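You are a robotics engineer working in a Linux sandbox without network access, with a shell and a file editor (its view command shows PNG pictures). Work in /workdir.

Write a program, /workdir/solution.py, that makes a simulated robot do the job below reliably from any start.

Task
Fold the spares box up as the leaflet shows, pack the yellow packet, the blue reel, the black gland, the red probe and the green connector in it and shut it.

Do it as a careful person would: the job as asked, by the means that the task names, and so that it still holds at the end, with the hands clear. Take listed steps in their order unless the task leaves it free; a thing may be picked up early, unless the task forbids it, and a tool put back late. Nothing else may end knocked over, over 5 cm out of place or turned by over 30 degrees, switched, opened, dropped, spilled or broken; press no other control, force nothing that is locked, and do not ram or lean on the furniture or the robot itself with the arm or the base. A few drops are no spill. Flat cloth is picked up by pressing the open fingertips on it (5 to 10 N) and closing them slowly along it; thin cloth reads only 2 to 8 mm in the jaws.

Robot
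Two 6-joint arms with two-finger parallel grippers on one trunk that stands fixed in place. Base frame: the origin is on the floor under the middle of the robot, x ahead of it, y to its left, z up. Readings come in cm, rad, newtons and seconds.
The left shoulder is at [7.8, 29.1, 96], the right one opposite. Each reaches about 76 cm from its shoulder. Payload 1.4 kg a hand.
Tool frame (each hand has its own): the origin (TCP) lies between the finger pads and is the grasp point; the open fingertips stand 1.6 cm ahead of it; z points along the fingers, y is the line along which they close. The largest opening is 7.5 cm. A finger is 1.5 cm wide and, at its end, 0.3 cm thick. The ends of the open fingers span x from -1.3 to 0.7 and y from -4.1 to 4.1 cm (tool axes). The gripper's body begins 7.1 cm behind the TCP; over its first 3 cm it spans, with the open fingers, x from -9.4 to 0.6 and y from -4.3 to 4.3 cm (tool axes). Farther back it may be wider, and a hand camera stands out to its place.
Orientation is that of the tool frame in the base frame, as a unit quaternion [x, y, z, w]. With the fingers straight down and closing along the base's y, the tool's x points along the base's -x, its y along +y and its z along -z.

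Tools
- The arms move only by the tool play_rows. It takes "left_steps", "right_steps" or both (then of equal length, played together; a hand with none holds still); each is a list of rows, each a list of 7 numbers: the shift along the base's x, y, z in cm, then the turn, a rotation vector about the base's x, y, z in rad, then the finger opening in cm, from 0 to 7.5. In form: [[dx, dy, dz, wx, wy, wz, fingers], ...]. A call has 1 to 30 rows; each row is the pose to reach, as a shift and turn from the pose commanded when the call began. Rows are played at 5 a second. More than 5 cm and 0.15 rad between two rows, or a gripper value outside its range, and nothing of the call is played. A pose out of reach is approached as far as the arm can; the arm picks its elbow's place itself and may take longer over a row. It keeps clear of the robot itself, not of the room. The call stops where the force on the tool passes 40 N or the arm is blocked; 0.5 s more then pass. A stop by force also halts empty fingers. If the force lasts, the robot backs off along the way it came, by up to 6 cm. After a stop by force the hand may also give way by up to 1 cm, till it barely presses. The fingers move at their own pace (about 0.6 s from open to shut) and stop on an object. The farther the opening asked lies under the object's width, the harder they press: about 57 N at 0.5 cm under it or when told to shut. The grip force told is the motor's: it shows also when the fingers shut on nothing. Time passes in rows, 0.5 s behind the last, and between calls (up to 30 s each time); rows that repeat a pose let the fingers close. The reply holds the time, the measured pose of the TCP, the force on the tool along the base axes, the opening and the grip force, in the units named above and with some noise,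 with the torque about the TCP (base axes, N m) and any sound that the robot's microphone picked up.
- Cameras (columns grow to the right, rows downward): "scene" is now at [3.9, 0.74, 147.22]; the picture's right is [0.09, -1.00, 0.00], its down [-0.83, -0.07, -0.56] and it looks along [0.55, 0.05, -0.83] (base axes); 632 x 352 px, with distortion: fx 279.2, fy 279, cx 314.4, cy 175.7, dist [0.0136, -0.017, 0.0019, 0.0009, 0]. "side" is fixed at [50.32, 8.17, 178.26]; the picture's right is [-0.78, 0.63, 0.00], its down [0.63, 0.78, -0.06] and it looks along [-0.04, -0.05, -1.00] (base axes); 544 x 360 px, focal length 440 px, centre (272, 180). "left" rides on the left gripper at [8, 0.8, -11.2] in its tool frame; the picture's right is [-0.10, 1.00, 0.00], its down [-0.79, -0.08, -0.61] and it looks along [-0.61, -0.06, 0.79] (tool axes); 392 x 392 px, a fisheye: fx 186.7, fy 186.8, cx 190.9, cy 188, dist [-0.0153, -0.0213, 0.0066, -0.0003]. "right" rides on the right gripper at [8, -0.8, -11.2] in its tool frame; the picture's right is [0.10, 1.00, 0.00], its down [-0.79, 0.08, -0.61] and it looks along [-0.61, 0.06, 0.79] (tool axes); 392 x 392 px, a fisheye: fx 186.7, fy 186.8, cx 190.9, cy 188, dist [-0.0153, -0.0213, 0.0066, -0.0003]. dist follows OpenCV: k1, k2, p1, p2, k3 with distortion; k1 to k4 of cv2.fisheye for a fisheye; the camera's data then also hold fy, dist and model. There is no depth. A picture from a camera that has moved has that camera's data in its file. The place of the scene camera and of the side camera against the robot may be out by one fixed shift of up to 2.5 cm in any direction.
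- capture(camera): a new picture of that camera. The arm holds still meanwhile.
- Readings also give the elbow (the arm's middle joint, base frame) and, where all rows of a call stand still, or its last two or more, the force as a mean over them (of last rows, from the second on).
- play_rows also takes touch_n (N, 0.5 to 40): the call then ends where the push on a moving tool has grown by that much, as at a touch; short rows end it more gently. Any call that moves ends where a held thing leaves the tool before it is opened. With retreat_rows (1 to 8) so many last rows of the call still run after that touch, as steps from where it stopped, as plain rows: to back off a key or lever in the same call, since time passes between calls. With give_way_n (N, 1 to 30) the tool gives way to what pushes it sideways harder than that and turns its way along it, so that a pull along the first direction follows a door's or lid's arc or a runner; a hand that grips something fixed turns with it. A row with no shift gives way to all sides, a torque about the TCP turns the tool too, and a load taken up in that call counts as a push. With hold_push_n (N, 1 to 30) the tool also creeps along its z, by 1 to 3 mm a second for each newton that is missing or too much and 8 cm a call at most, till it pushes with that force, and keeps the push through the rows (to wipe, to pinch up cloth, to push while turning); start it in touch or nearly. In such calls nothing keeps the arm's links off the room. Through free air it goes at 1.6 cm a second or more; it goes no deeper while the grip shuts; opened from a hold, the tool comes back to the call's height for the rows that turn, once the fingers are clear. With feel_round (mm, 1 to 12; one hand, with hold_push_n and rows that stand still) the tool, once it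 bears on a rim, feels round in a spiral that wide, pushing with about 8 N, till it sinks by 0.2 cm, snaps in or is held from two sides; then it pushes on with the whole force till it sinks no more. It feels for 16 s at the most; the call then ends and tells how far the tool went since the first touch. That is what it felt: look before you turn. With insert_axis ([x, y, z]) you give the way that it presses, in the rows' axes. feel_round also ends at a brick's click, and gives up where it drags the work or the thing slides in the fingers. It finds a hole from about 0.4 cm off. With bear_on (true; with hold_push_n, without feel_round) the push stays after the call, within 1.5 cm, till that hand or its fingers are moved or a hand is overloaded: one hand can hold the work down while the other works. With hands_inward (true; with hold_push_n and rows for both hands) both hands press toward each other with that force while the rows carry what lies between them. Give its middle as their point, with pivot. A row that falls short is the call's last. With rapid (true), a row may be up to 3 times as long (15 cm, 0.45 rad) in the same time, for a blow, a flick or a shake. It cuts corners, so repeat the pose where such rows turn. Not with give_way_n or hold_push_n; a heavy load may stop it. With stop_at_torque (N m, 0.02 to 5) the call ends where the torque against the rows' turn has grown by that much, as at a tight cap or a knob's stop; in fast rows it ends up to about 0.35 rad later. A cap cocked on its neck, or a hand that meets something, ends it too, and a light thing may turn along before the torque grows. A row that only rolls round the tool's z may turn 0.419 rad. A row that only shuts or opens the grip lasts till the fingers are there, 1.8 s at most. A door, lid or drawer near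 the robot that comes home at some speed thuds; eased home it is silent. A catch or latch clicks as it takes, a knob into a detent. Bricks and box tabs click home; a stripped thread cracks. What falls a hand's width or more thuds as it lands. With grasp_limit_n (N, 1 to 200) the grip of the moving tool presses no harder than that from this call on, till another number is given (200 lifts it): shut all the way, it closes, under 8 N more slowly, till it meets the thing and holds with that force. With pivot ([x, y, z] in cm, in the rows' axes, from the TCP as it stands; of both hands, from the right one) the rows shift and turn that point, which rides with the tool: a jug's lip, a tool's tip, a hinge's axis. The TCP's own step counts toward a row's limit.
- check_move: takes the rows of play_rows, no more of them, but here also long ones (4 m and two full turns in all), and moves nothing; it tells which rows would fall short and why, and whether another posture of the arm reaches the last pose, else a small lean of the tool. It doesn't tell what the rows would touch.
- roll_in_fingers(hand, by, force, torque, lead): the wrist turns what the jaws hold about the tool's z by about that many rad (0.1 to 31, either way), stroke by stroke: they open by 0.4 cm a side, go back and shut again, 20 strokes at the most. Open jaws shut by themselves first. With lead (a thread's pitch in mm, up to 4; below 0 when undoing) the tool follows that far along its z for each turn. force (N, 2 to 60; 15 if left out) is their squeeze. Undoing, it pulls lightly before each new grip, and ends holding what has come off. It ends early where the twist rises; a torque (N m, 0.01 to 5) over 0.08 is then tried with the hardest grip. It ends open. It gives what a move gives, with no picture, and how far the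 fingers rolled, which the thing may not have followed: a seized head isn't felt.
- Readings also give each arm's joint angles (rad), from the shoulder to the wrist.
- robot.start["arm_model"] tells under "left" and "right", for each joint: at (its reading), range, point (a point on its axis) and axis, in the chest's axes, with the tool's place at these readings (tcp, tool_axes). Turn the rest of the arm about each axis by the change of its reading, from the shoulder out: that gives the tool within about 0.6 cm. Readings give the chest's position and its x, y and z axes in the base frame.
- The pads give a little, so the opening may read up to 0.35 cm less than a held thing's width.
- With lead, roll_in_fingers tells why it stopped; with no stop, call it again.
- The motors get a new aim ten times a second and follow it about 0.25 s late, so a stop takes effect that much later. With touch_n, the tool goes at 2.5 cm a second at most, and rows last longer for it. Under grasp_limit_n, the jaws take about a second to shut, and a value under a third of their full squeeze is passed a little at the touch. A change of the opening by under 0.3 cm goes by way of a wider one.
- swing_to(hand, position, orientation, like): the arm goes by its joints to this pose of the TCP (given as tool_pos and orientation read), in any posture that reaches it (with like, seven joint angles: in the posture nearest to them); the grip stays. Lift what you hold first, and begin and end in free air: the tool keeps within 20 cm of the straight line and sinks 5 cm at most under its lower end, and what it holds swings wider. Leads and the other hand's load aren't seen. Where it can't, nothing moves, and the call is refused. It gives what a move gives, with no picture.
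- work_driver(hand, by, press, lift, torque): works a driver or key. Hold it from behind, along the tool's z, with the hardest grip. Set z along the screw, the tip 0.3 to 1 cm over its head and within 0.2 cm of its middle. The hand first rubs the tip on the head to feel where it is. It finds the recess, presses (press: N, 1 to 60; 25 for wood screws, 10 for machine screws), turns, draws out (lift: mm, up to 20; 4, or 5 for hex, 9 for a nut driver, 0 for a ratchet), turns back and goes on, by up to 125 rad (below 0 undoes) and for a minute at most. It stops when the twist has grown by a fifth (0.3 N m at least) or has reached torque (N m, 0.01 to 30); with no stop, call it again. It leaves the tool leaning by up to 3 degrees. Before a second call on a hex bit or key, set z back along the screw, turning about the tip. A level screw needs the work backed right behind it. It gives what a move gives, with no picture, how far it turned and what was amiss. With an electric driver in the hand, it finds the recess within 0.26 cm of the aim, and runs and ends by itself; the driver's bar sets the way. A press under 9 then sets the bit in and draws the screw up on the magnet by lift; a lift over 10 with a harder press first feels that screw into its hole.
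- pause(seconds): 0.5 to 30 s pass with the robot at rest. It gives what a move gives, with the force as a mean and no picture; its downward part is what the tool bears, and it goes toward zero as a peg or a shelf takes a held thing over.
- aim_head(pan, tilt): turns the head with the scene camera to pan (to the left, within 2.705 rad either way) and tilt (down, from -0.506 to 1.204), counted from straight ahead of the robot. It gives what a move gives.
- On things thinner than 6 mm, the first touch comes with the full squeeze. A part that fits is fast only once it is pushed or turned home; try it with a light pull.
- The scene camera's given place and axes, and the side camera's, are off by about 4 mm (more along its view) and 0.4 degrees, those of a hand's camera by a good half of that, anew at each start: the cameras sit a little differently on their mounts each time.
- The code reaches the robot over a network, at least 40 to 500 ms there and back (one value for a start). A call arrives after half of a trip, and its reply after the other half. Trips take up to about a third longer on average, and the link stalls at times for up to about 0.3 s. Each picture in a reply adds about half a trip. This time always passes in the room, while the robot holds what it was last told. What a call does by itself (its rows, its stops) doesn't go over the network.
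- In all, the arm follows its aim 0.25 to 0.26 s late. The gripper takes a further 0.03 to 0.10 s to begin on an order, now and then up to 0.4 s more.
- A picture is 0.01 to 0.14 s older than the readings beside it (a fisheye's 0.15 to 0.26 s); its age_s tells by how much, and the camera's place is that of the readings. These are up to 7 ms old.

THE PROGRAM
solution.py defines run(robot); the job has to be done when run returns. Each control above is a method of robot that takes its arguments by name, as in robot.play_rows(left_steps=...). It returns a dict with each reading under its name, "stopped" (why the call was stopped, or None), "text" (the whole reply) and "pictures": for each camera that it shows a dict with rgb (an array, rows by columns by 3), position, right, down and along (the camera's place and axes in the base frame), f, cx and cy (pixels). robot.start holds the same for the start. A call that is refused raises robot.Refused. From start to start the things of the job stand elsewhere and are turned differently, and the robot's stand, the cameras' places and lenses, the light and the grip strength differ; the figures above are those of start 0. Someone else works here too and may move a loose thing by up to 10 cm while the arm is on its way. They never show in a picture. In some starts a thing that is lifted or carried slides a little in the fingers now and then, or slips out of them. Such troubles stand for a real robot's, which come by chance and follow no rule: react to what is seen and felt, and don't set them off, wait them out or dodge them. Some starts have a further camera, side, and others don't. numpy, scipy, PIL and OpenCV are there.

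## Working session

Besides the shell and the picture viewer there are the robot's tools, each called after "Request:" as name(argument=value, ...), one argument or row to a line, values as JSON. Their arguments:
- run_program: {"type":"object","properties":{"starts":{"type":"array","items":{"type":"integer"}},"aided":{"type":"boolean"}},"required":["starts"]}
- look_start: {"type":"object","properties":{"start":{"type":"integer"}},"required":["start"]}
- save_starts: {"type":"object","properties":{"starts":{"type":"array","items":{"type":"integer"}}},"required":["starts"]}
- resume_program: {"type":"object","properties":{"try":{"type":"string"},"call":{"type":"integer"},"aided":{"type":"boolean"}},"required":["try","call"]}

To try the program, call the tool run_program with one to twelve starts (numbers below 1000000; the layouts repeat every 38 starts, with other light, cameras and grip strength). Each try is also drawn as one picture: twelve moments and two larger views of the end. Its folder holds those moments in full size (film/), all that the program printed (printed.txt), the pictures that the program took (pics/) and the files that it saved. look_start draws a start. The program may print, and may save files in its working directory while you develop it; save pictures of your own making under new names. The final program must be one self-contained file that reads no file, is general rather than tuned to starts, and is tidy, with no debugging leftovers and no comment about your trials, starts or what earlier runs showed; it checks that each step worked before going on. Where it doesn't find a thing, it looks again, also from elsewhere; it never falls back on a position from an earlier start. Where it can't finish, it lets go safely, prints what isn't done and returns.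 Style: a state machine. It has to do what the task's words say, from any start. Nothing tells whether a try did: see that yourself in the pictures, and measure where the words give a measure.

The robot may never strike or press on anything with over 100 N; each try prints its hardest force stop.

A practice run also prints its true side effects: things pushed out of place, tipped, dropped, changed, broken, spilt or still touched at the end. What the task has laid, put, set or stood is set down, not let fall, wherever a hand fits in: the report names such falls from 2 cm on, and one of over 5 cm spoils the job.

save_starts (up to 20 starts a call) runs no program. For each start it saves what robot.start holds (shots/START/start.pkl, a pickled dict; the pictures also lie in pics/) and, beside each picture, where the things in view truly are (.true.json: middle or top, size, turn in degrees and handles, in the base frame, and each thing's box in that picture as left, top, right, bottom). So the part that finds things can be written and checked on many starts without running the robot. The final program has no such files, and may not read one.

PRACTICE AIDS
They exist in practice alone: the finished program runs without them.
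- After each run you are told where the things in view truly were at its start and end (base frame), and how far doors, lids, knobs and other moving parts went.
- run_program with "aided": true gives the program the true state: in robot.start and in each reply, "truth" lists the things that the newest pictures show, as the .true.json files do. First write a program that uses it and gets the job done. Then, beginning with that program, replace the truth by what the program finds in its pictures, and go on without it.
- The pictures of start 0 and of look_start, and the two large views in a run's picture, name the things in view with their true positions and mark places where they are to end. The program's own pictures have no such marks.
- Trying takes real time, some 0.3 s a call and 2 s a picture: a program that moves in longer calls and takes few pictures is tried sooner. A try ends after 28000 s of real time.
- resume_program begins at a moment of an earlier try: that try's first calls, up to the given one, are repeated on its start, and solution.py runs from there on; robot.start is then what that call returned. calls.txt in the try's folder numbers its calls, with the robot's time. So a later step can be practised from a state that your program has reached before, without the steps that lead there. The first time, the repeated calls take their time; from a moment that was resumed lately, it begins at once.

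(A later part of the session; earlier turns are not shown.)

```bash
cd /workdir && cat src/ops.py && cat src/ops2.py | head -70
```

```text
from rig import *
class Crease:
    def __init__(s,g,arms,name,hinge,out,L,along=(0,),top=53):
        s.g,s.arms,s.name,s.hinge,s.out,s.L,s.along,s.top=g,arms,name,V(*hinge,0),V(*out,0),L,along,top
        best=-99
        for arm in arms:
            for s.u in along:
                for s.sg in (1,-1):
                    for s.lean in (0,-10,10,-20):
                        s.locate(); m=arm.margin([s.W(a,gap,F,z,x) for a,gap,F,z,x in ((0,7,0,6,-1),(-3.5,7,21,.3,-1),(25,5,16,.3,-1),(top,4,12,.3,-2),(top,1,12,.3,-1),(36,1,14,.3,-4.5),(top,4,0,2,-2))])
                        v=min(m,2)-abs(s.lean)*.03-abs(s.u)*.05
                        if v>best: best=v; pick=(arm,s.u,s.sg,s.lean,m)
        s.arm,s.u,s.sg,s.lean,m=pick; s.locate(); print(name,s.arm.name,pick[1:])
    def locate(s):
        B=s.g.box(); s.H=app(B,s.hinge+np.cross(Z_,s.out)*s.u); s.o=B[:3,:3]@s.out
    def R(s,a): return axes(s.o*sind(a)-Z_*cosd(a),s.sg*s.o)@turn(Y_,s.lean*max(a,0)/s.top)
    def at(s,gap): return V(.15-.55*np.sign(s.lean),-s.sg*(gap/2+.15),1.58)
    def W(s,a,gap,F=0,z=.28,x=-.4,cmd=None):
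        return way(s.H+s.o*x+Z_*z,s.R(a),gap if cmd is None else cmd,-Z_*F,s.at(gap))
    def rep(s,t,F=0):
        p=s.arm.point(s.at(s.arm.gap),-Z_*F)-s.H; y=s.arm.pose(-Z_*F)[:3,1]*s.sg
        print(' %s(%.2f %.2f a%.0f g%.2f f%.0f)>%.0f'%(t,p@s.o,p[2],np.degrees(np.arcsin(y[2])),s.arm.gap,s.arm.get('finger_force'),s.g.now(s.name)),end='')
    def stroke(s,tilt,th=0,first=False):
        W=s.W; arm=s.arm; s.locate(); w=s.L*cosd(max(0,th-8))+1.2; a0=-3.5 if th<25 else 0; x=-.3
        if first: arm.travel(W(a0,w,0,6,x))
        arm.go(W(a0,w,0,6,x),W(a0,w,0,3.5,x)); arm.settle(W(a0,w,0,1.3,x)); s.g.watch(s.name)
        arm.go(W(a0,w,0,1,x),W(a0,w,0,-.3,x),hold=1,step=.4); s.rep('touch',arm.get('force')[2])
        p=arm.point(s.at(w),-Z_*arm.get('force')[2]); s.H[2]=p[2]-.28; x=(p-s.H)@s.o
        arm.go(W(a0,w,14,x=x),step=.6)
        arm.go(W(a0,s.L*cosd(th)+.2,14,x=x,cmd=0),hold=3+int(th/15),grasp_limit_n=7); s.rep('grip',14); w=arm.gap
        arm.go(W(a0*.7,w,22,x=x,cmd=0)); arm.go(W(a0*.7,w,22,x=x,cmd=0),hold=1,grasp_limit_n=12); w=arm.gap
        arm.go(*[W(a,w,22-a/5,x=x,cmd=0) for a in np.linspace(0,tilt,4)[1:]],rot=.1); s.rep('up',12)
        if arm.gap<s.L*.7:
            arm.go(W(tilt,arm.gap*.5,12,x=x,cmd=0),hold=3,grasp_limit_n=25); s.rep('squeeze',12)
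        w=arm.gap; held=arm.get('finger_force')>3 and w>.12; arm.trim=np.zeros(6)
        arm.go(W(tilt,w+.4,3),W(tilt,w+2,0,.9,-.3),W(tilt,w+2,0,3,-2),W(tilt*.5,w+2,0,7,-2),hold=1); print(' rest',s.g.now(s.name))
        return tilt+np.degrees(np.arccos(min(1,max(0,w+.3*(w>1)-.25*(w<=1))/s.L))) if held else 0
    def bend(s,top,th=45,r0=1.3):
        arm=s.arm; s.locate(); w=min(7.5,s.L*cosd(th-12)+2); mid=V(.15,0,1.58)
        def G(a,x,r,gap,F=0): return way(s.H+Z_*.14+s.o*(x-r*sind(a))+Z_*r*cosd(a),s.R(a),gap,-Z_*F,mid)
        arm.go(G(0,w/2-1,6.5,w)); arm.settle(G(0,w/2-1,r0+1,w)); arm.go(G(0,w/2-1,r0,w))
        arm.go(*[G(0,(w/2-1)*t,r0,w*t) for t in (.75,.5,.25,0)],hold=3,grasp_limit_n=30); s.rep('grip')
        arm.go(*[G(a,0,r0,0,2) for a in np.linspace(0,top,5)[1:]],rot=.1,hold=1); s.rep('bent',2); arm.trim=np.zeros(6)
        arm.go(G(top,0,r0,1.5),G(top*.6,0,r0+1,3),G(top*.3,0,4,4),G(top*.3,0,8,4),hold=1); print(' rest',s.g.now(s.name),s.g.angles())
    def deep(s,tilt,th,dmax=3.5,wait=0):
        W=s.W; arm=s.arm; s.locate(); e=s.L*cosd(max(0,th-8)); d=min(dmax,7.5-e-.7); w=d+e+.7; a0=-3; x=-d
        arm.go(W(a0,w,0,7,x),W(a0,w,0,3.5,x)); arm.settle(W(a0,w,0,1.3,x)); s.g.watch(s.name)
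        arm.go(W(a0,w,0,1,x),W(a0,w,0,-.3,x),hold=1,step=.4); s.rep('touch',arm.get('force')[2])
        p=arm.point(s.at(w),-Z_*arm.get('force')[2]); s.H[2]=p[2]-.28; x=(p-s.H)@s.o
        arm.go(W(a0,w,16,x=x),step=.6)
        arm.go(W(a0,d+s.L*cosd(th),16,x=x,cmd=0),hold=4,grasp_limit_n=7); s.rep('grip',16)
        for a in np.linspace(0,tilt,4)[1:]:
            arm.go(W(a,arm.gap-.3,20-a/8,x=x,cmd=0),rot=.1,grasp_limit_n=10); s.rep('up',15)
        for k in range(8):
            w=arm.gap; n=max(0,w-1.2); arm.go(W(tilt,n,15,x=x),hold=2,grasp_limit_n=25); s.rep('sq',15)
            if arm.gap>w-.25: break
        if wait: s.g.take(s.g.r.pause(seconds=wait)); s.rep('wait',15)
        w=arm.gap; arm.trim=np.zeros(6)
        arm.go(W(tilt,w+1,6,x=x),W(tilt,w+2,0,.6,x),W(tilt,d+3,0,1,x),W(tilt*.5,d+3,0,3,x),W(tilt*.5,d+3,0,7,x),hold=1); print(' rest',s.g.now(s.name),s.g.angles())
    def pull(s,th,tilt=48,wait=0,dmax=9):
        W=s.W; arm=s.arm; L=s.L; s.locate(); e=L*cosd(max(0,th-6)); slack=.9; flat=th<8; deep=th>55
        d=min(dmax,.8 if flat else L+.4 if deep else 2.0,7.55-e-slack); w=d-.15+e+slack; a0=-3.3 if flat else -1.5; F=21 if flat else 19
        if deep: tilt=min(tilt,36)
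        arm.go(W(a0,w,0,7,-d),W(a0,w,0,3.5,-d)); arm.settle(W(a0,w,0,1.2,-d)); s.g.watch(s.name)
        arm.go(W(a0,w,0,-.3,-d),hold=1,step=.5); s.rep('touch',3)
        p=arm.point(s.at(w),-Z_*3)-s.H; s.H[2]+=p[2]-(.4 if flat else .28); x=p@s.o
        arm.go(W(a0,w,F,x=x),step=.6); 
        def span(a,ang): return (d+L*cosd(ang))*cosd(a)+L*sind(ang)*sind(a)-.15 if ang<90+a else d*sind(ang)/sind(ang-a)
        def press(a): return F-(F-11.5)*max(0,a-10)/40
        if deep:
            arm.go(*[W(a,min(w-.3*k-.3,span(a,ang)),press(a),x=x) for k,(a,ang) in enumerate(((3,max(th,70)),(14,85),(25,100),(tilt,122)))],rot=.1,grasp_limit_n=25); s.rep('up',F-4)
        else:
            low=L-.4 if flat else 0
            arm.go(W(a0,span(a0,th),F,x=x,cmd=low),hold=3,grasp_limit_n=7); s.rep('grip',F)
            if flat: arm.go(*[W(a,span(0,0)-.15,F,x=x,cmd=low) for a in (-3,-2.7,-2.4,-2.1,-1.8,-1.5,-1.2,-.8,-.4,0,1,2,3.5)]); s.rep('sweep',F)
            w=arm.gap; d=max(0,w+.15-L*cosd(th)); al=np.degrees(np.arctan2(L*sind(th),d+L*cosd(th)))-a0; ways=[]
            arm.go(W(3.5*flat,w,F,x=x,cmd=low),grasp_limit_n=11)
            for a in np.linspace(3.5,tilt,9)[1:]:
                ang=a+al+np.degrees(np.arcsin(min(1,d*sind(a+al)/L))); ways.append(W(a,span(a,ang),press(a),x=x,cmd=low*.8))
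            arm.go(*ways,rot=.14,step=4,hold=1); s.rep('up',press(tilt)); print(' [%.0f]'%ang,end='')
        if deep or th>30 and arm.gap>1:
            w=arm.gap; n=max(1,int(w/.9)); arm.go(*[W(tilt,w*t,press(tilt),x=x,cmd=w*t if deep else 0) for t in np.linspace(1,.2,n+1)[1:]],W(tilt,w*.2,press(tilt),x=x,cmd=0),hold=3,grasp_limit_n=30); s.rep('sq',press(tilt))
            if wait: s.g.take(s.g.r.pause(seconds=wait)); s.rep('wait',15)
        w=arm.gap; arm.trim=np.zeros(6); x=(arm.point(s.at(w))-s.H)@s.o; wide=min(7.5,max(w+1,3-x))
        arm.go(W(tilt,w,3,x=x,cmd=min(7.5,w+.5)),W(tilt,wide,0,.8,x),W(tilt*.5,wide,0,3,x),W(tilt*.5,wide,0,7,x),hold=1); print(' rest %.0f'%s.g.now(s.name),s.g.angles())
    def make(s,goal=80,wait=0,dmax=9):
        s.arm.travel(s.W(0,7,0,7,-1.5))
        for k in range(7):
            if k and th>55: return
            s.g.watch(s.name); th=s.g.now(s.name)
            if th>goal: return
            s.pull(th,s.top,wait*(th>50),dmax)
    def fold(s,top=56):
        p=s.stroke(s.top,0,True); p=s.stroke(s.top,.57*p-12); s.bend(top)
    def set(s,goal=130):
        th=0
        for k in range(6):
            peak=s.stroke(s.top,th,k==0)
            if peak>goal: return True
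            th=max(th,.57*peak-12)
def drag(g,x,y,yaw):
    B=g.box(); G=frame(turn(Z_,yaw),(x,y,72)); ends=sorted([V(0,-10,.28),V(0,18,.28)],key=lambda p:-app(B,p)[1]); R={}; P={}
    for arm,p in zip(g.arms,ends):
        def make(tilt):
            d=app(B,p)+app(G,p)-2*V(6,30*SIDE[arm.name],0); return [way(app(T,p)+Z_*z,lean(np.degrees(np.arctan2(d[1],d[0])),tilt),0) for T in (B,G) for z in (5,0)]
        W=make(*choose(arm,make,[(t,) for t in (0,10,20,30)],2)); R[arm]=W[0].T[:3,:3]; P[arm]=p; arm.travel(W[0])
    def both(T,z,F=0,drag=0,**kw): g.move({a:[way(app(t,P[a])+Z_*z,R[a],0,-Z_*F+drag*F*unit(app(G,P[a])-app(B,P[a]))) for t in T] for a in g.arms},**kw)
    both([B],1); both([B],-.5,step=.4,grasp_limit_n=200); both([B],0,8,step=.6)
    both([blend(B,G,t) for t in np.linspace(0,1,5)[1:]],0,8,.35,step=1.2); both([G],0,8); both([G],0,0,step=.6); both([G],6)
    print('drag',g.angles())
def park(g,*arms):
    for a in arms or g.arms: a.travel(way((30,30*SIDE[a.name],92),lean(0)))
def choose(arm,make,options,cap=2.5):
    "first option with the best margin"
    best=max(options,key=lambda o:min(cap,arm.margin(make(*o)))); m=arm.margin(make(*best))
    print(' <%s %.1f>'%(best,m),end=''); return best
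def hold(g,arm,p,tilt=30,F=25):
    "press the shut fingertips on the card at p (box frame), leaning away from the other hand"
    B=g.box(); P=app(B,p); away=B[:3,1]*np.sign(B[1,1])*SIDE[arm.name]; z=-Z_*cosd(tilt)-away*sind(tilt)
    def make(roll):
        R=axes(z,np.cross(Z_,away))@turn(Z_,roll); return [way(P+away*2+Z_*8,R,0),way(P+Z_*.8,R,0),way(P,R,0,-Z_*F)]
    W=make(*choose(arm,make,[(r,) for r in (90,-90,60,-60,120,-120,0,180)]))
    arm.travel(W[0]); arm.settle(W[1]); arm.go(Way(frame(None,-Z_*.5)@W[2].T),step=.4); arm.go(W[2],hold=1,step=.4,grasp_limit_n=200); print('  hold',arm.get('force'),app(inv(B),arm.point()))
    return W
def ear(g,arm,sx,sy,top=145,r=4.2,h=3.0,log=0):
    B=g.box(); name='%s %s ear'%('right' if sx>0 else 'left','back' if sy>0 else 'front'); side=name.split()[0]+' side'; g.watch(side,name)
    th=g.now(side)
    def pt(f,r,n,th=90):
        d=V(-sx*sind(f),sy*cosd(f),0); N=V(sx*cosd(f),sy*sind(f),0)
        return app(B,V(sx*(9.15+h*cosd(th)),sy*6.83,h)+d*r+N*n)
    def make(az,tilt):
        rad=pt(70,r,0)-V(6,30*SIDE[arm.name],0); rad[2]=0
        R=turn(B[:3,0],-sy*18)@turn(np.cross(rad,Z_),tilt)@lean(az*SIDE[arm.name])
        W=[way(pt(0,r,2,th)+Z_*4,R,0),way(pt(0,r,2,th),R,0)]+[way(pt(f,r,.7),R,0) for f in np.linspace(0,top,11)]
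        return W+[way(pt(f,r,.9),R,0) for f in np.linspace(top,70,5)[1:]]+[way(pt(70,r,1.2)+Z_*4,R,0)]
    W=make(*choose(arm,make,[(a,t) for t in (0,8,16,24) for a in (70,55,40)],1.5))
    arm.travel(W[0]); arm.go(W[1]); g.watch(side,name)
    for w in (W[2:6],W[6:9],W[9:13]):
        arm.go(*w,step=1.2,hold=1)
        if log: print(g.angles(),app(inv(B),arm.point()),app(inv(B),app(w[-1].T,TIP))); g.snap('scene')
    arm.go(*W[13:],step=1.5); print(name,g.angles())

def carry(g,name,x,y,z=72,yaw=None):
    t=g.T[name]; c=V(*t['centre']); sz=t['size']; az=t['yaw']+(90 if sz[0]<sz[1] else 0); w=min(sz[:2])
    arm=max(g.arms,key=lambda a:c[1]*SIDE[a.name]); P=V(c[0],c[1],72.4); Q=V(x,y,z+.45)
    def make(a,b,tilt): return [way(P+Z_*8,lean(a,tilt),w+2),way(P,lean(a,tilt),w+2),way(Q+Z_*8,lean(b,tilt),0),way(Q,lean(b,tilt),0)]
    W=make(*choose(arm,make,[(az+k,az+k if yaw is None else yaw+m,t) for t in (0,15,30) for k in (0,180) for m in (0,180)],1.5))
    arm.travel(W[0]); arm.settle(Way(frame(None,Z_*2.5)@W[1].T)); arm.go(W[1],step=1.5); arm.go(Way(None,0),hold=3,grasp_limit_n=15); print('  grip',name,arm.gap)
    arm.go(Way(W[0].T)); arm.travel(W[2],80); arm.settle(Way(frame(None,Z_*1.5)@W[3].T)); arm.go(W[3],step=.8,hold=1); arm.go(Way(None,w+1),hold=2); arm.go(Way(W[2].T))
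def front(g,arm):
    B=g.box(); Y=B[:3,1]; g.watch('front wall','inner wall','wall top')
    def make(sg,t0):
        def R(t): return axes(Y*sind(t)-Z_*cosd(t),sg*Y)
        def W(y,z,t,gap=0,F=0): return way(app(B,(0,y,z)),R(t),gap,Y*F,V(.15,sg*(gap/2+.15),1.58))
        A=[W(-20,6,t0),W(-19.5,.6,t0),W(-16.5,.6,t0)]
        L=[W(-7.15-r*cosd(a),.14+r*sind(a),t0*(1-a/180)) for a,r in ((15,9),(30,8.7),(45,8.5),(60,8.5),(75,8.5),(90,8.5))]
        O=[W(-6.8+3.8*sind(a),5.3+3.8*cosd(a),t0/2*max(0,1-a/90),gap) for a,gap in ((25,1.5),(50,3),(75,4.5),(100,5.2),(120,4.6),(140,3.6))]
        S=[W(-5.3,1.8,0,2.4),W(-6.2,1.6,0,1)]
        return A+L+O+S+[W(-5.6,1.6,0,2.5),W(-5.6,8,0,2.5)]
    W=make(*choose(arm,make,[(sg,t) for t in (40,30) for sg in (1,-1)]))
    arm.travel(W[0]); arm.go(W[1],hold=1,step=1.5)
    for k,w in enumerate(W[2:-2]):
        arm.go(w,step=1.2,hold=1); g.snap('side'); g.snap(arm.name); print(k,[round(g.now(n)) for n in ('front wall','wall top','inner wall','left side','right side','left front ear','right front ear')],g.T['spares box']['centre'],arm.get('force'),arm.gap)
    arm.go(Way(None,0),hold=3,grasp_limit_n=40); print('sq',g.angles(),arm.gap)
    arm.go(W[-2],hold=1); arm.go(W[-1]); print('rel',g.angles())

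def shift(g,arm,sx,x,y,yaw,Y=0):
    "move the box by a standing side"
    for k in range(2):
        B=g.box(); G=frame(turn(Z_,yaw),(x,y,72)); E=inv(B)@G
        if np.linalg.norm(E[:3,3])<1.2 and abs(rotvec(E[:3,:3])[2])<.05: return
        def make(sg,tilt):
            R=axes(-Z_,sg*X_)@turn(Y_,tilt); W=lambda T,z,gap,dx=0:way(app(T,(sx*(9.15+dx),Y,z)),T[:3,:3]@R,gap)
            return [W(B,8,5,.7),W(B,2.6,5,.7),W(B,2.6,0,.2)]+[W(blend(B,G,t),2.7,0) for t in (.33,.66,1)]+[W(G,2.6,4,.5),W(G,8,4,.5)]
        W=make(*choose(arm,make,[(sg,t) for t in (0,10,-10,20,-20) for sg in (1,-1)],1.5))
        arm.travel(W[0]); arm.settle(W[1]); arm.go(W[2],hold=4,grasp_limit_n=30); arm.go(*W[3:5],step=1.5); arm.settle(W[5]); arm.go(W[6],hold=2); arm.go(W[7]); print('shift',g.angles())
from ops import *
S_=np.arange(0,7.1,.2)
FINGERS=np.array([[x,sg*np.interp(s,(0,1.58,3.58,7.1),(.3,.7,1.3,2.3)),1.58-s] for s in S_ for sg in (1,-1) for x in (.7,np.interp(s,(0,1.58,4.1,5.8,7.1),(-.4,-2,-4,-6,-9.5)))])-TIP
def contact(H,o,w,L,th,R,M,gap=0,bite=1.4,floor=72.4):
    "way in which the shut fingers bear on a panel folded by th"
    rad=o*cosd(th)+w*sind(th); N=w*cosd(th)-o*sind(th); P=FINGERS@R.T; a,b=P@rad,P@N
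    for e in np.arange(bite,-1,-.1):
        on=a<=e
        if not on.any(): break
        k=np.argmax(np.where(on,b,-9)); n=b[k]+.14; p=H+rad*(L-e)-N*n
        if (k<4 or np.linalg.norm(P[k])<bite+.3) and p[2]>=floor: break
    F=N*M/(L-e+a[k])*100
    if k>=4:
        slope=np.degrees(np.arctan2(n,max(e,.01))); F=F-rad*np.linalg.norm(F)*np.tan(np.radians(np.clip(slope-30,0,40)))
    return way(p,R,0,F)
def free(arm,ways):
    rows=[]
    for w in ways:
        T=arm.aim(w); rows.append([*map(float,T[:3,3]-arm.cmd[:3,3]),*map(float,rotvec(T[:3,:3]@arm.cmd[:3,:3].T)),0.])
    r=arm.rig.r.check_move(**{arm.name+'_steps':rows}); bad=[str(v) for k,v in r.items() if 'short' in k]
    if bad: print('   check',bad[0][-90:])
    return not bad
def pick(arm,make,options,cap=1.5):
    ranked=sorted(options,key=lambda o:-min(cap,arm.margin(make(*o))))
    for o in ranked[:8]:
        W=make(*o); assert arm.margin(W)>0; arm.travel(W[0])
        if free(arm,W[1::2]): break
    print(' <%s %.1f>'%(o,arm.margin(W)),end=''); return o
def over(g,arm,name,hinge,out,L,M,top=176,wait=2,log=1,u=(0,),end=1):
    g.watch(name); B=g.box(); th0=g.now(name); o=B[:3,:3]@V(*out,0); ax=np.cross(Z_,o); ax*=np.sign(ax[1])*SIDE[arm.name]
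    def make(tilt,away,roll,du):
        H=app(B,V(*hinge,.14))+ax*du; z=-Z_-o*np.tan(np.radians(tilt))-ax*np.tan(np.radians(away)); R=axes(z,np.cross(o,Z_))@turn(Z_,roll)
        law=lambda t:M*min(1,(t-th0+5)/40)*(.5+.5*t/130)*(1+(end-1)*max(0,t-top+20)/20)
        W=[contact(H,o,Z_,L,t,R,law(t)) for t in np.linspace(th0,top,13)]; s=frame(None,o*1.5)@W[0].T
        return [Way(frame(None,Z_*8)@s,0),Way(s)]+W+[Way(frame(None,Z_*.4)@contact(H,o,Z_,L,t,R,0).T) for t in np.linspace(top,85,5)[1:]]+[Way(frame(None,Z_*5)@contact(H,o,Z_,L,85,R,0).T)]
    W=make(*pick(arm,make,[(t,a,r,du) for t in (10,0,-10,-20) for du in u for a in (18,8) for r in (0,180,30,-30,150,-150,60,-60,120,-120,90,-90)]))
    arm.settle(Way(frame(None,Z_*.7)@W[1].T)); arm.go(W[1])
    for k in range(2,15,2):
        arm.go(*W[max(2,k-1):k+1],step=1,hold=1)
        if log:
            g.snap('side'); g.watch(name); F=arm.get('force'); e=arm.point(TIP,W[k].push)-app(W[k].T,TIP)
            print('\n   %.0f/%.0f F %.1f %.1f ff %.1f %.1f err %.1f %.1f %.1f'%(g.now(name),th0+(top-th0)*(k-2)/12,F@o,F[2],-W[k].push@o,-W[k].push[2],e@o,e@ax,e[2]),g.T['spares box']['centre'],g.T['spares box']['yaw'],end='')
    g.take(g.r.pause(seconds=wait)); arm.trim=np.zeros(6); arm.go(*W[15:],step=1.5,hold=1); g.snap('side'); print('\n',name,g.angles())
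def first(g,arms,name,hinge,out,L,along=(0,),goal=25):
    c=Crease(g,arms,name,hinge,out,L,along,48); c.arm.travel(c.W(0,7,0,7,-1.5))
    for k in range(4):
        g.watch(name); th=g.now(name)
        if th>goal: return
        c.pull(th,48,0,.8 if goal<25 else 1.5)

def ear(g,arm,sx,sy,top=145,r=4.2,h=2.6,log=0):
    name='%s %s ear'%('right' if sx>0 else 'left','back' if sy>0 else 'front'); side=name.split()[0]+' side'; g.watch(side,name); B=g.box()
    th=g.now(side); f0=g.now(name)
    def pt(f,r,n,th=90):
        d=V(-sx*sind(f),sy*cosd(f),0); N=V(sx*cosd(f),sy*sind(f),0)
        return app(B,V(sx*(9.15+h*cosd(th)),sy*6.83,h)+d*r+N*n)
    def make(az,tilt):
        rad=pt(70,r,0)-V(6,30*SIDE[arm.name],0); rad[2]=0
        R=turn(B[:3,0],-sy*18)@turn(np.cross(rad,Z_),tilt)@lean(az*SIDE[arm.name])
        W=[way(pt(f0,r,2.3,th)+Z_*4.5,R,0),way(pt(f0,r,2.3,th),R,0)]+[way(pt(f,r,.7),R,0) for f in np.linspace(f0,top,11)]
        return W+[way(pt(f,r,.9),R,0) for f in np.linspace(top,70,5)[1:]]+[way(pt(70,r,1.2)+Z_*4.5,R,0)]
    W=make(*choose(arm,make,[(a,t) for t in (0,8,16,24) for a in (70,55,40)],1.5))
    arm.travel(W[0]); arm.go(W[1]); arm.go(*W[2:13],step=1.5,hold=1)
    arm.go(*W[13:],step=1.5); g.snap('side'); print(name,g.angles())
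def front(g,arm,M=.3,r=3.4):
    g.watch('front wall','inner wall','wall top'); B=g.box(); Y=B[:3,1]
    def make(sg,t0):
        def R(t): return axes(Y*sind(t)-Z_*cosd(t),sg*Y)
        def W(y,z,t,gap=0,F=0,a=0): return way(app(B,(0,y,z)),R(t),gap,F*(Y*cosd(a)-Z_*sind(a)),V(.15,sg*(gap/2+.15),1.58))
        A=[W(-20,6,t0),W(-19.5,.6,t0),W(-16.5,.6,t0)]
```

```bash
cd /workdir && cat src/cam.py src/blank.py tools.py fake.py; cat src/rig.py
```

```text
import numpy as np, cv2
class Camera:
    def __init__(s, pic):
        s.rgb=pic['rgb']; s.pos=np.array(pic['position'],float)
        u,_,vt=np.linalg.svd(np.array([pic['right'],pic['down'],pic['along']],float).T); s.R=u@vt
        s.fx=pic['f']; s.fy=pic.get('fy',pic['f']); s.cx=pic['cx']; s.cy=pic['cy']
        s.fish=pic.get('model')=='fisheye'; s.dist=np.array(pic.get('dist',np.zeros(5)),float)
    def pixels(s,q):
        d=s.dist
        if s.fish:
            r=np.hypot(q[...,0],q[...,1])+1e-9; t=np.arctan2(r,q[...,2]); t2=t*t
            k=t*(1+t2*(d[0]+t2*(d[1]+t2*(d[2]+t2*d[3]))))/r
            x,y=q[...,0]*k,q[...,1]*k
        else:
            z=np.maximum(q[...,2],1e-3); a,b=q[...,0]/z,q[...,1]/z; r2=np.minimum(a*a+b*b,3)
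            k=1+r2*(d[0]+r2*(d[1]+r2*d[4]))
            x=a*k+2*d[2]*a*b+d[3]*(r2+2*a*a); y=b*k+d[2]*(r2+2*b*b)+2*d[3]*a*b
        return np.stack([s.fx*x+s.cx,s.fy*y+s.cy],-1)
    def project(s,P): return s.pixels((np.asarray(P,float)-s.pos)@s.R)
import numpy as np, cv2
from geo import *
from cam import *
HALF=[(0,-17.85),(3.3,-17.85),(3.6,-18.15),(6.6,-18.15),(6.9,-17.85),(8.55,-17.85),(8.85,-12.9),(8.85,-12.3),(9.2,-12.3),None,
      (9.6,-12.8),(13.1,-12.8),(14.05,-11.0),(14.05,-6.83),(14.25,-6.83),(14.25,6.83),(14.05,6.83),(14.05,10.9),(13.1,12.7),(9.6,12.7),None,
      (8.8,13.15),(9.7,13.35),(10.5,13.9),(11.5,15.1),(12.95,17.7),(12.95,23.3),(8.8,24.85),None,(8.15,25.7),(7.0,29.9),(0,29.9)]
def outline(step=0.5,half=HALF):
    P=[];N=[];I=[]
    for sx in (1,-1):
        for k,(a,b) in enumerate(zip(half,half[1:])):
            if a is None or b is None: continue
            a=V(*a);b=V(*b);L=np.linalg.norm(b-a)
            if L<0.9: continue
            t=(b-a)/L;n=max(1,int((L-0.5)/step))
            for u in (np.arange(n)+.5)/n:
                p=a+t*(0.25+u*(L-.5)); P.append([sx*p[0],p[1],0]); N.append([sx*t[1],-t[0],0]); I.append(k)
    return np.array(P),np.array(N),np.array(I)
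OP,ON,OI=outline()
def sample(img,uv):
    sh=uv.shape[:-1]; uv=uv.reshape(-1,sh[-1],2).astype(np.float32)
    return cv2.remap(img,uv[...,0]-0.5,uv[...,1]-0.5,cv2.INTER_LINEAR,borderMode=cv2.BORDER_CONSTANT).reshape(sh+img.shape[2:])
def fit_flat(cam,B,ranges=(25,14,8,4,3,2.5),prior=None):
    img=cv2.GaussianBlur(cam.rgb[...,0].astype(np.float32),(0,0),0.6)
    white=np.percentile(img[img>10],92); B=B.copy()
    for rg in ranges:
        eye=app(inv(B),cam.pos); P=OP.copy(); P[:,2]=np.where(((eye-P)*ON).sum(1)>0,0.0,0.28)
        uv=cam.project(app(B,P)); tg=cam.project(app(B,P+np.cross(Z_,ON)*.05))-uv
        n=np.stack([tg[:,1],-tg[:,0]],1); n/=np.linalg.norm(n,axis=1)[:,None]+1e-9
        n*=np.sign(((cam.project(app(B,P+ON*.05))-uv)*n).sum(1))[:,None]
        t=np.arange(-rg-3,rg+3.01,.25); S=sample(img,uv[:,None]+t[None,:,None]*n[:,None])
        G=(S[:,8:-16]-S[:,16:-8]); inner=S[:,2:-22]; outer=S[:,22:-2]; tt=t[12:-12]
        G=G*(inner>0.6*white)*(outer>0.2*white)*(inner>1.2*outer)
        k=(G*np.exp(-.5*(tt/rg)**2)).argmax(1); r=np.arange(len(k)); ok=(G[r,k]>0.1*white)&(k>0)&(k<len(tt)-1)
        w=np.maximum(G-0.5*G[r,k][:,None],0)*(np.abs(tt-tt[k][:,None])<1.6); off=(w*tt).sum(1)/(w.sum(1)+1e-9)
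        if ok.sum()<20: return B,0,None
        goal=uv+n*off[:,None]
        for it in range(5):
            f=lambda d:((cam.project(app(B@frame(expm(d[3:]),d[:3]),P))-goal)*n).sum(1)[ok]
            e=f(np.zeros(6)); J=np.stack([(f(np.eye(6)[i]*1e-4)-e)/1e-4 for i in range(6)],1)
            w=1/(1+(e/max(.4,rg/(3+it*2)))**2)
            H=J.T@(J*w[:,None])+np.diag([1,1,1,300,300,300.])*(rg*rg/20)
            d=-np.linalg.solve(H,J.T@(w*e)); B=B@frame(expm(d[3:]),d[:3])
    e=((cam.project(app(B,P))-goal)*n).sum(1)
    px=np.abs(((cam.project(app(B,P+ON*.05))-cam.project(app(B,P)))*n).sum(1))/.05
    return B,int((ok&(np.abs(e)<.8)).sum()),dict(e=e,ok=ok,goal=goal,P=P,cm=-e/px)
import pickle, json, numpy as np, cv2, glob
def start(s): return pickle.load(open(f'/workdir/shots/{s}/start.pkl','rb'))
def truth(s):
    T={}
    for f in glob.glob(f'/workdir/shots/{s}/pics/*.true.json'):
        for t in json.load(open(f))['things']: T[t['name']]=t
    return T
def save(name,rgb,scale=1):
    if scale!=1: rgb=cv2.resize(rgb,None,fx=scale,fy=scale,interpolation=cv2.INTER_CUBIC)
    cv2.imwrite(f'/workdir/v/{name}.png',cv2.cvtColor(np.ascontiguousarray(rgb),cv2.COLOR_RGB2BGR))
def grid(ims,cols):
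    h=max(i.shape[0] for i in ims); w=max(i.shape[1] for i in ims)
    rows=(len(ims)+cols-1)//cols
    G=np.zeros((rows*h,cols*w,3),np.uint8)
    for k,i in enumerate(ims):
        G[k//cols*h:k//cols*h+i.shape[0],k%cols*w:k%cols*w+i.shape[1]]=i
    return G
def label(im,t):
    im=np.ascontiguousarray(im).copy(); cv2.putText(im,str(t),(4,16),0,0.55,(0,0,0),3); cv2.putText(im,str(t),(4,16),0,0.55,(255,255,0),1); return im
def rd(p): return cv2.cvtColor(cv2.imread(p),cv2.COLOR_BGR2RGB)
def pic(p):
    d=json.load(open(p[:-4]+'.json')); d={k:(np.array(v) if isinstance(v,list) else v) for k,v in d.items()}; d['rgb']=rd(p); return d
def last(): return sorted(glob.glob('/workdir/runs/*'))[-1]
import sys,pickle,json,glob,runpy,copy; sys.path.insert(0,'/workdir/src')
from geo import *
import tools
class Fake:
    class Refused(Exception): pass
    def __init__(s,n=33,box=(38,5,187),now={}):
        s.start=tools.start(n); s.st={k:v for k,v in s.start.items() if k!='pictures'}; T=tools.truth(n)
        for k in ['left side','right side','front wall','wall top','inner wall','back wall','lid','lid flap']+[a+' '+b for a in ('left','right') for b in ('front ear','back ear','lid wing')]:
            T['spares box '+k]=dict(name='spares box '+k,now=now.get(k,20),pivot=[0,0,0],centre=[0,0,0])
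        T['spares box'].update(centre=[box[0],box[1],72.1],yaw=box[2]); s.st['truth']=list(T.values()); s.start['truth']=s.st['truth']; s.calls=0; s.time=0
    def reply(s,**k): s.calls+=1; return dict(s.st,stopped=None,text='',**k)
    def play_rows(s,**kw):
        for h in ('left','right'):
            rows=kw.get(h+'_steps')
            if rows:
                a=np.array([[0]*7]+rows); assert len(rows)<=30 and np.linalg.norm(np.diff(a[:,:3],axis=0),axis=1).max()<5.01
                r=rows[-1]; s.st[h+'_tool_pos']=list(np.array(s.st[h+'_tool_pos'])+r[:3]); s.st[h+'_finger_gap']=r[6]
                s.st[h+'_orientation']=list((Rot.from_rotvec(r[3:6])*Rot.from_quat(s.st[h+'_orientation'])).as_quat()); n=len(rows)
        s.time+=n/5+.7; return s.reply()
    def capture(s,camera): return s.reply(pictures={camera:s.start['pictures'].get(camera)})
    def check_move(s,**k): return s.reply()
    def pause(s,seconds): s.time+=seconds; return s.reply()
    def swing_to(s,hand,position,orientation,like=None): s.st[hand+'_tool_pos']=position; s.st[hand+'_orientation']=orientation; return s.reply()
    def aim_head(s,**k): return s.reply()
if __name__=='__main__':
    f=Fake(33,*[eval(a) for a in sys.argv[1:]]); runpy.run_path('solution.py')['run'](f); print(f.calls,f.time)
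import numpy as np, pickle, os
from geo import *
from cam import *
np.set_printoptions(precision=2,suppress=True,linewidth=170)
KQ=V(80,80,80,10,10,10)
FLEX=np.radians([.15,.04,.06,.48,.48,.48])
TIP=V(.15,0,1.58)
OTHER={'left':'right','right':'left'}
def place(p,R,at=TIP): return frame(R,np.asarray(p,float)-R@at)
def lean(az,tilt=0,roll=0,side=0):
    return turn(Z_,az)@turn(Y_,-tilt)@turn(X_,side)@turn(Z_,roll)@np.diag([-1.,1,-1])
def sind(a): return np.sin(np.radians(a))
def cosd(a): return np.cos(np.radians(a))
class Way:
    def __init__(s,T=None,gap=None,push=None,at=TIP): s.T,s.gap,s.push,s.at=T,gap,push,at
def way(p,R,gap=None,push=None,at=TIP): return Way(place(p,R,at),gap,push,at)
BODY=np.array([[x,y,z] for x in (-9.4,.6) for y in (-4.3,4.3) for z in (-7.1,-10)]+[[-4.4+3*a,3*b,-16.6] for a,b in ((1,0),(-1,0),(0,1),(0,-1))])
class Arm:
    def __init__(s,rig,name,model):
        s.rig,s.name=rig,name; s.kin=Kin(model,frame(None,(0,0,96))); s.dq=np.zeros(6); s.mount=np.eye(4); s.trim=np.zeros(6)
        s.cmd=s.read(); s.grip=min(7.5,s.gap); s.lost=rig.st['clock']>0
    def get(s,k): return s.rig.st[s.name+'_'+k]
    @property
    def gap(s): return s.get('finger_gap')
    def read(s): return frame(Rot.from_quat(s.get('orientation')).as_matrix(),s.get('tool_pos'))
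    def joints(s,T): return aik(s.name,inv(s.base)@T)[0]
    def offset(s,T,d):
        q=aik(s.name,T)[0]; return s.kin.fk(q+d)@inv(s.kin.fk(q))@T
    def error(s,q,push=np.zeros(3),at=TIP):
        T,J,P=s.kin.fk(q,True); A=J[3:].T
        loads=[(1,(P[1]+P[2])/2,-14.7*Z_),(2,(P[2]+P[3])/2,-9.8*Z_),(3,P[4],-7.8*Z_),(5,app(T,(-3,0,-10)),-8.8*Z_),(5,app(T,at),-push)]
        tq=sum((A*np.cross(p-P,F)).sum(1)*(np.arange(6)<=j) for j,p,F in loads)/100
        return s.dq+FLEX*tq
    def pose(s,push=np.zeros(3)):
        T=s.read(); return s.base@s.offset(T,s.error(aik(s.name,T)[0],push))
    def point(s,at=TIP,push=np.zeros(3)): return app(s.pose(push),at)
    def aim(s,w):
        d=s.trim-s.error(s.joints(w.T),np.zeros(3) if w.push is None else w.push,w.at)
        if w.push is not None:
            J=s.kin.fk(s.joints(w.T),True)[1]; d=d+J.T@np.r_[w.push,np.cross(w.T[:3,:3]@w.at,w.push)]/100/KQ
        return s.offset(inv(s.base)@w.T,d)
    def margin(s,ways):
        T=np.array([inv(s.base)@w.T for w in ways]+[s.aim(w) for w in ways if w.push is not None and w.push.any()]); q,m=aik(s.name,T); m=np.minimum(m,15*np.minimum(q-s.dq-LOW,HIGH-q+s.dq).min(-1))
        P=np.einsum('nij,kj->nki',T[:,:3,:3],BODY)+T[:,None,:3,3]
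        m=np.minimum(m,np.maximum(P[...,0]-16.5,P[...,2]-90).min(-1))
        return m.min()
    def go(s,*ways,**kw): return s.rig.move({s:ways},**kw)
    def sync(s):
        if s.lost and s.point()[2]>74:
            T=s.read()
            try: s.rig.take(s.rig.r.swing_to(hand=s.name,position=[float(v) for v in T[:3,3]],orientation=[float(v) for v in Rot.from_matrix(T[:3,:3]).as_quat()],like=s.get('joint angles')))
            except s.rig.r.Refused as e: print(' nosync',str(e)[:80],end=''); return
            s.cmd=T; s.lost=False
    def settle(s,w,**kw):
        s.sync()
        s.go(w,hold=1,**kw)
        for k in range(4):
            T=s.pose()
            if np.linalg.norm(app(T,w.at)-app(w.T,w.at))<.15 and np.linalg.norm(rotvec(T[:3,:3]@w.T[:3,:3].T))<.02: break
            s.trim=np.clip(s.trim+.8*(s.joints(w.T)-s.joints(T)),-.04,.04); s.go(w,hold=1)
    def travel(s,w,height=86):
        s.trim=np.zeros(6); s.sync()
        def raised(T):
            return frame(None,(0,0,max(0,height-app(T,TIP)[2])))@T
        def near(T):
            for k in range(12):
                if s.margin([Way(T)])>.7: break
                d=unit(V(6,30*SIDE[s.name],0)-T[:3,3]*V(1,1,0))
                T=frame(expm(np.cross(Z_,d)*.05),T[:3,3])@frame(T[:3,:3])
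            return T
        A,B=near(raised(s.pose())),near(raised(w.T)); a,b=s.joints(A),s.joints(B); n=int(np.abs(a-b).max()/.25)+1
        mid=[]
        for t in np.arange(1,n)/n:
            T=s.base@s.kin.fk(a+(b-a)*t); mid.append(Way(near(raised(T))))
        return s.go(Way(A),*mid,Way(B,w.gap),w,step=4,rot=.14)
class Rig:
    def __init__(s,robot,key):
        s.strict=False; s.known={k for k in pickle.load(open('/workdir/shots/0/start.pkl','rb'))}; s.r=robot; s.st=dict(robot.start); s.T={}; s.take(robot.start)
        m=robot.start.get('arm_model') or pickle.load(open('/workdir/shots/0/start.pkl','rb'))['arm_model']
        s.left,s.right=[Arm(s,h,m[h]) for h in ('left','right')]; s.arms=(s.left,s.right)
        dq,mount,base=pickle.load(open('/workdir/cal/%s.pkl'%key,'rb'))
        for a in s.arms: a.dq,a.mount,a.base=dq[a.name],mount[a.name],base[a.name]
        if robot.start['clock']>0:
            r=robot.play_rows(left_steps=[[0,0,0,0,0,0,s.left.grip]],right_steps=[[0,0,0,0,0,0,s.right.grip]]); s.take(r)
    def take(s,r):
        s.st.update(r); s.fresh=set()
        for t in r.get('truth',[]): s.T[t['name']]=t; s.fresh.add(t['name'])
        return r
    def move(s,paths,step=3.0,rot=0.13,hold=0,ramp=False,**kw):
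        seq={a:[] for a in paths}; cur={a:(a.cmd,a.grip) for a in paths}
        for k in range(max(map(len,paths.values()))):
            nxt={}
            for a,p in paths.items():
                w=p[min(k,len(p)-1)]; nxt[a]=(cur[a][0] if w.T is None else a.aim(w),cur[a][1] if w.gap is None else w.gap)
            n=int(max(max(np.linalg.norm(nxt[a][0][:3,3]-cur[a][0][:3,3])/step,np.linalg.norm(rotvec(nxt[a][0][:3,:3]@cur[a][0][:3,:3].T))/rot) for a in paths)-1e-6)+1
            for a in paths:
                if ramp: n=max(n,int(abs(nxt[a][1]-cur[a][1])/.9)+1)
            for a in paths:
                for i in range(1,n+1):
                    gap=cur[a][1]+(nxt[a][1]-cur[a][1])*(i/n if ramp else 1); last=seq[a][-1][1] if seq[a] else a.grip
                    seq[a].append((blend(cur[a][0],nxt[a][0],i/n),last if ramp and abs(gap-last)<.33 else gap))
            cur=nxt
        for a in seq: seq[a]+=seq[a][-1:]*hold
        for i in range(0,len(seq[a]),30):
            rows={a.name+'_steps':[[*map(float,T[:3,3]-a.cmd[:3,3]),*map(float,rotvec(T[:3,:3]@a.cmd[:3,:3].T)),float(np.clip(g,0,7.5))] for T,g in q[i:i+30]] for a,q in seq.items()}
            r=s.take(s.r.play_rows(**rows,**kw))
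            for a,q in seq.items(): a.cmd,a.grip=q[i:i+30][-1]
            odd=[k+': '+str(v) for k,v in r.items() if k not in s.known and k not in ('stopped','text','pictures','truth') and 'mean' not in k and 'allow a turn' not in k and 'stop' not in k]
            if odd: print(' !',str(odd).split('can: ')[-1][:110],end='')
            if r['stopped'] or any('reach' in k for k in r):
                if r['stopped'] and 'touch_n' not in kw: print(' STOP:',r['stopped'][11:90],s.st['left_force'],s.st['right_force'],end='')
                for a in (s.arms if r['stopped'] else seq): a.cmd=a.read(); a.lost=True
                if s.strict: print('\n'*3000); raise SystemExit
                return False
        return True
    def snap(s,c): return s.take(s.r.capture(camera=c))['pictures'][c]
    def box(s):
        b=s.T['spares box']; yaw=b['yaw']; c=V(*b['centre']); e=[]
        for n,Y in (('lid flap',25.57),('lid',12.27),('inner wall',-12.93)):
            t=s.T.get('spares box '+n)
            if t and t['name'] in s.fresh:
                d=turn(Z_,-yaw)@(V(*t['pivot'])-c)
                if abs(d[1]-Y)<.3: e.append((-d[0]/Y,Y*Y))
        if e: yaw+=np.clip(np.degrees(sum(a*w for a,w in e)/(60+sum(w for a,w in e))),-.5,.5)
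        return frame(turn(Z_,yaw),(c[0],c[1],72.0))
    def now(s,n): return s.T['spares box '+n]['now']
    def angles(s):
        b=s.T['spares box']
        return ' '.join('%s=%.0f'%(''.join(w[0] for w in n.split()[2:]).upper(),t['now']) for n,t in sorted(s.T.items()) if 'now' in t and n in s.fresh and abs(t['now'])>1.5)+' box %s %s t%s'%(b['centre'],b['yaw'],b['tilt'])
    def watch(s,*names):
        for c in ('side','scene','left','right'):
            if all('spares box '+n in s.fresh for n in names): return
            s.snap(c)
```

```bash
cd /workdir && cat an9.py; echo ------; cat an11.py; echo -----; cat an15.py; sed -n 70,184p src/ops2.py | grep -n "def inward\|def apart" -A8
```

```text
import sys; sys.path.insert(0,'src')
from tools import *; from blank import *; from rig import *
from scipy.optimize import least_squares
run=sys.argv[1]; st=int(sys.argv[2]); S=start(st); b=truth(st)['spares box']
B=frame(turn(Z_,b['yaw']),(*b['centre'][:2],72)); OUT={}
for h in ('left','right'):
    k=Kin(S['arm_model'][h],frame(None,(0,0,96)))
    c=Camera(S['pictures'][h]); M=inv(frame(Rot.from_quat(S[h+'_orientation']).as_matrix(),S[h+'_tool_pos']))@frame(c.R,c.pos)
    D=[]
    for f in sorted(glob.glob('runs/%s/pics/*%s.png'%(run,h)))[1:]:
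        c=Camera(pic(f)); B1,n,dg=fit_flat(c,B)
        if n<90: continue
        ok=dg['ok']&(np.abs(dg['e'])<1.2)
        P=dg['P'][ok]; uv=c.project(app(B1,P)); tg=c.project(app(B1,P+np.cross(Z_,ON[ok])*.05))-uv
        n=np.stack([tg[:,1],-tg[:,0]],1); n/=np.linalg.norm(n,axis=1)[:,None]; n*=np.sign(((c.project(app(B1,P+ON[ok]*.05))-uv)*n).sum(1))[:,None]
        T=frame(c.R,c.pos)@inv(M); q=aik(h,T)[0]
        ff=lambda d:((c.pixels(app(inv(frame(c.R,c.pos))@T@frame(expm(-d[3:6]/57.3),-d[:3])@inv(T)@B1,P))-dg['goal'][ok])*n).sum(1)+d[6]
        J=np.stack([(ff(np.eye(7)[i]*1e-3)-ff(np.zeros(7)))/1e-3 for i in range(7)],1)
        D.append(dict(q=q,T=T,true=B@inv(B1)@T,J=J,e=ff(np.zeros(7)),f=f))
    OUT[h]=(k,D); print(h,len(D),np.mean([d['e'].std() for d in D]))
pickle.dump(OUT,open('cal/views_%d.pkl'%st,'wb'))
------
import sys; sys.path.insert(0,'src')
from tools import *; from rig import *
OUT=pickle.load(open('cal/views_%s.pkl'%sys.argv[1],'rb')); DQ={};MO={};BA={}
for h,(k,D) in OUT.items():
  for name,pb,pt,pl in (('base+tilt',1.5,1,1e-3),):
    a=Arm.__new__(Arm); a.kin=k; a.dq=np.zeros(6); As=[];ys=[]
    for d in D:
        T,J,P=k.fk(d['q'],True); R=T[:3,:3]; Jt=np.vstack([R.T@J[:3]/57.3,R.T@J[3:]]); E=inv(d['T'])@d['true']
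        y=np.r_[E[:3,3],rotvec(E[:3,:3])*57.3]-Jt@a.error(d['q'])*57.3
        p=T[:3,3]-P[0]; Jb=np.vstack([np.c_[R.T,R.T@np.cross(X_,p)/57.3,R.T@np.cross(Y_,p)/57.3],np.c_[np.zeros((3,3)),R.T[:,:2]]])
        Jl=np.vstack([R.T@np.array([unit(P[2]-P[1]),unit(P[3]-P[2]),np.cross(J[3:,3],J[3:,4]),J[3:,1],unit(P[1]-P[0])]).T,np.zeros((3,5))])
        As.append(np.c_[d['J'][:,:6]@np.hstack([Jt,np.eye(6),Jb,Jl]),d['J'][:,6]]); ys.append(d['J'][:,:6]@y-d['e'])
    A=np.vstack(As); y=np.concatenate(ys); pr=np.r_[1,1,1,2.5,2.5,2.5,.3,.3,.4,.3,.3,.3,[pb]*3,[pt]*2,[pl]*5,1]
    x=np.linalg.solve(A.T@A+np.diag(1/pr**2),A.T@y); print(h,name,'%.3f'%(A@x-y).std(),x[:6],x[6:9],x[12:17],x[17:])
    DQ[h]=x[:6]/57.3; MO[h]=frame(expm(x[9:12]/57.3),x[6:9]); BA[h]=frame(None,P[0]+x[12:15])@frame(expm(V(x[15],x[16],0)/57.3))@frame(None,-P[0])
pickle.dump((DQ,MO,BA),open('cal/%s.pkl'%sys.argv[1],'wb'))
-----
import sys; sys.path.insert(0,'src')
from tools import *; from blank import *
ims=[]
xs=np.arange(90,8,-.4); ys=np.arange(60,-75,-.4); G=np.stack(np.broadcast_arrays(xs[:,None],ys[None],72.),-1)
for st in range(int(sys.argv[1]),int(sys.argv[2])):
    S=start(st); c=Camera(S['pictures']['scene']); im=sample(c.rgb,c.project(G)).copy()
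    for x in (20,30,60,70): cv2.line(im,(0,int((90-x)/.4)),(8,int((90-x)/.4)),(255,0,0),1)
    cv2.rectangle(im,(int((60-23)/.4),int((90-54.5)/.4)),(int((60+30)/.4),int((90-24.2)/.4)),(255,0,255),1)
    ims.append(label(im,st))
save('a',grid(ims,4))
16:def inward(B,arm,lean_):
17-    "fingers close along the box's X, the hand leans away from the other one"
18-    to=-B[:3,1]*np.sign(B[1,1])*SIDE[arm.name]; z=-Z_*cosd(lean_)+to*sind(lean_); return axes(z,np.cross(z,-to))
19-def hold(g,arm,p,tilt=30,F=20):
20-    B=g.box(); P=app(B,p); R=inward(B,arm,tilt); at=V(.6,0,1.58)
21-    W=[way(P+Z_*8,R,0,at=at),way(P+Z_*.8,R,0,at=at),way(P,R,0,-Z_*F,at)]; print(' <%.1f>'%arm.margin(W),end='')
22-    arm.travel(W[0]); arm.settle(W[1]); arm.go(Way(frame(None,-Z_*.5)@W[2].T),step=.4); arm.go(W[2],hold=1,step=.4,grasp_limit_n=200); print('  hold',arm.get('force'),app(inv(B),arm.point(at)))
23-    return W
24-def ear(g,arm,sx,sy,r=3.8,h=2.4,shut=1.0,log=0):
--
63:def apart(arm,W):
64-    other=arm.rig.left if arm is arm.rig.right else arm.rig.right; Q=app(other.pose(),HAND)
65-    P=np.concatenate([app(w.T,HAND) for w in W]); return np.sqrt(((P[:,None]-Q)**2).sum(-1).min())-2.5
66-def choose(arm,make,options,cap=1.5):
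67-    best=(-99,)
68-    for o in options:
69-        W=make(*o); m=arm.margin(W)
70-        if m>best[0]: d=apart(arm,W); best=max(best,(min(m,d,cap),m,d,o),key=lambda b:b[0])
71-        if best[0]>=cap: break
```

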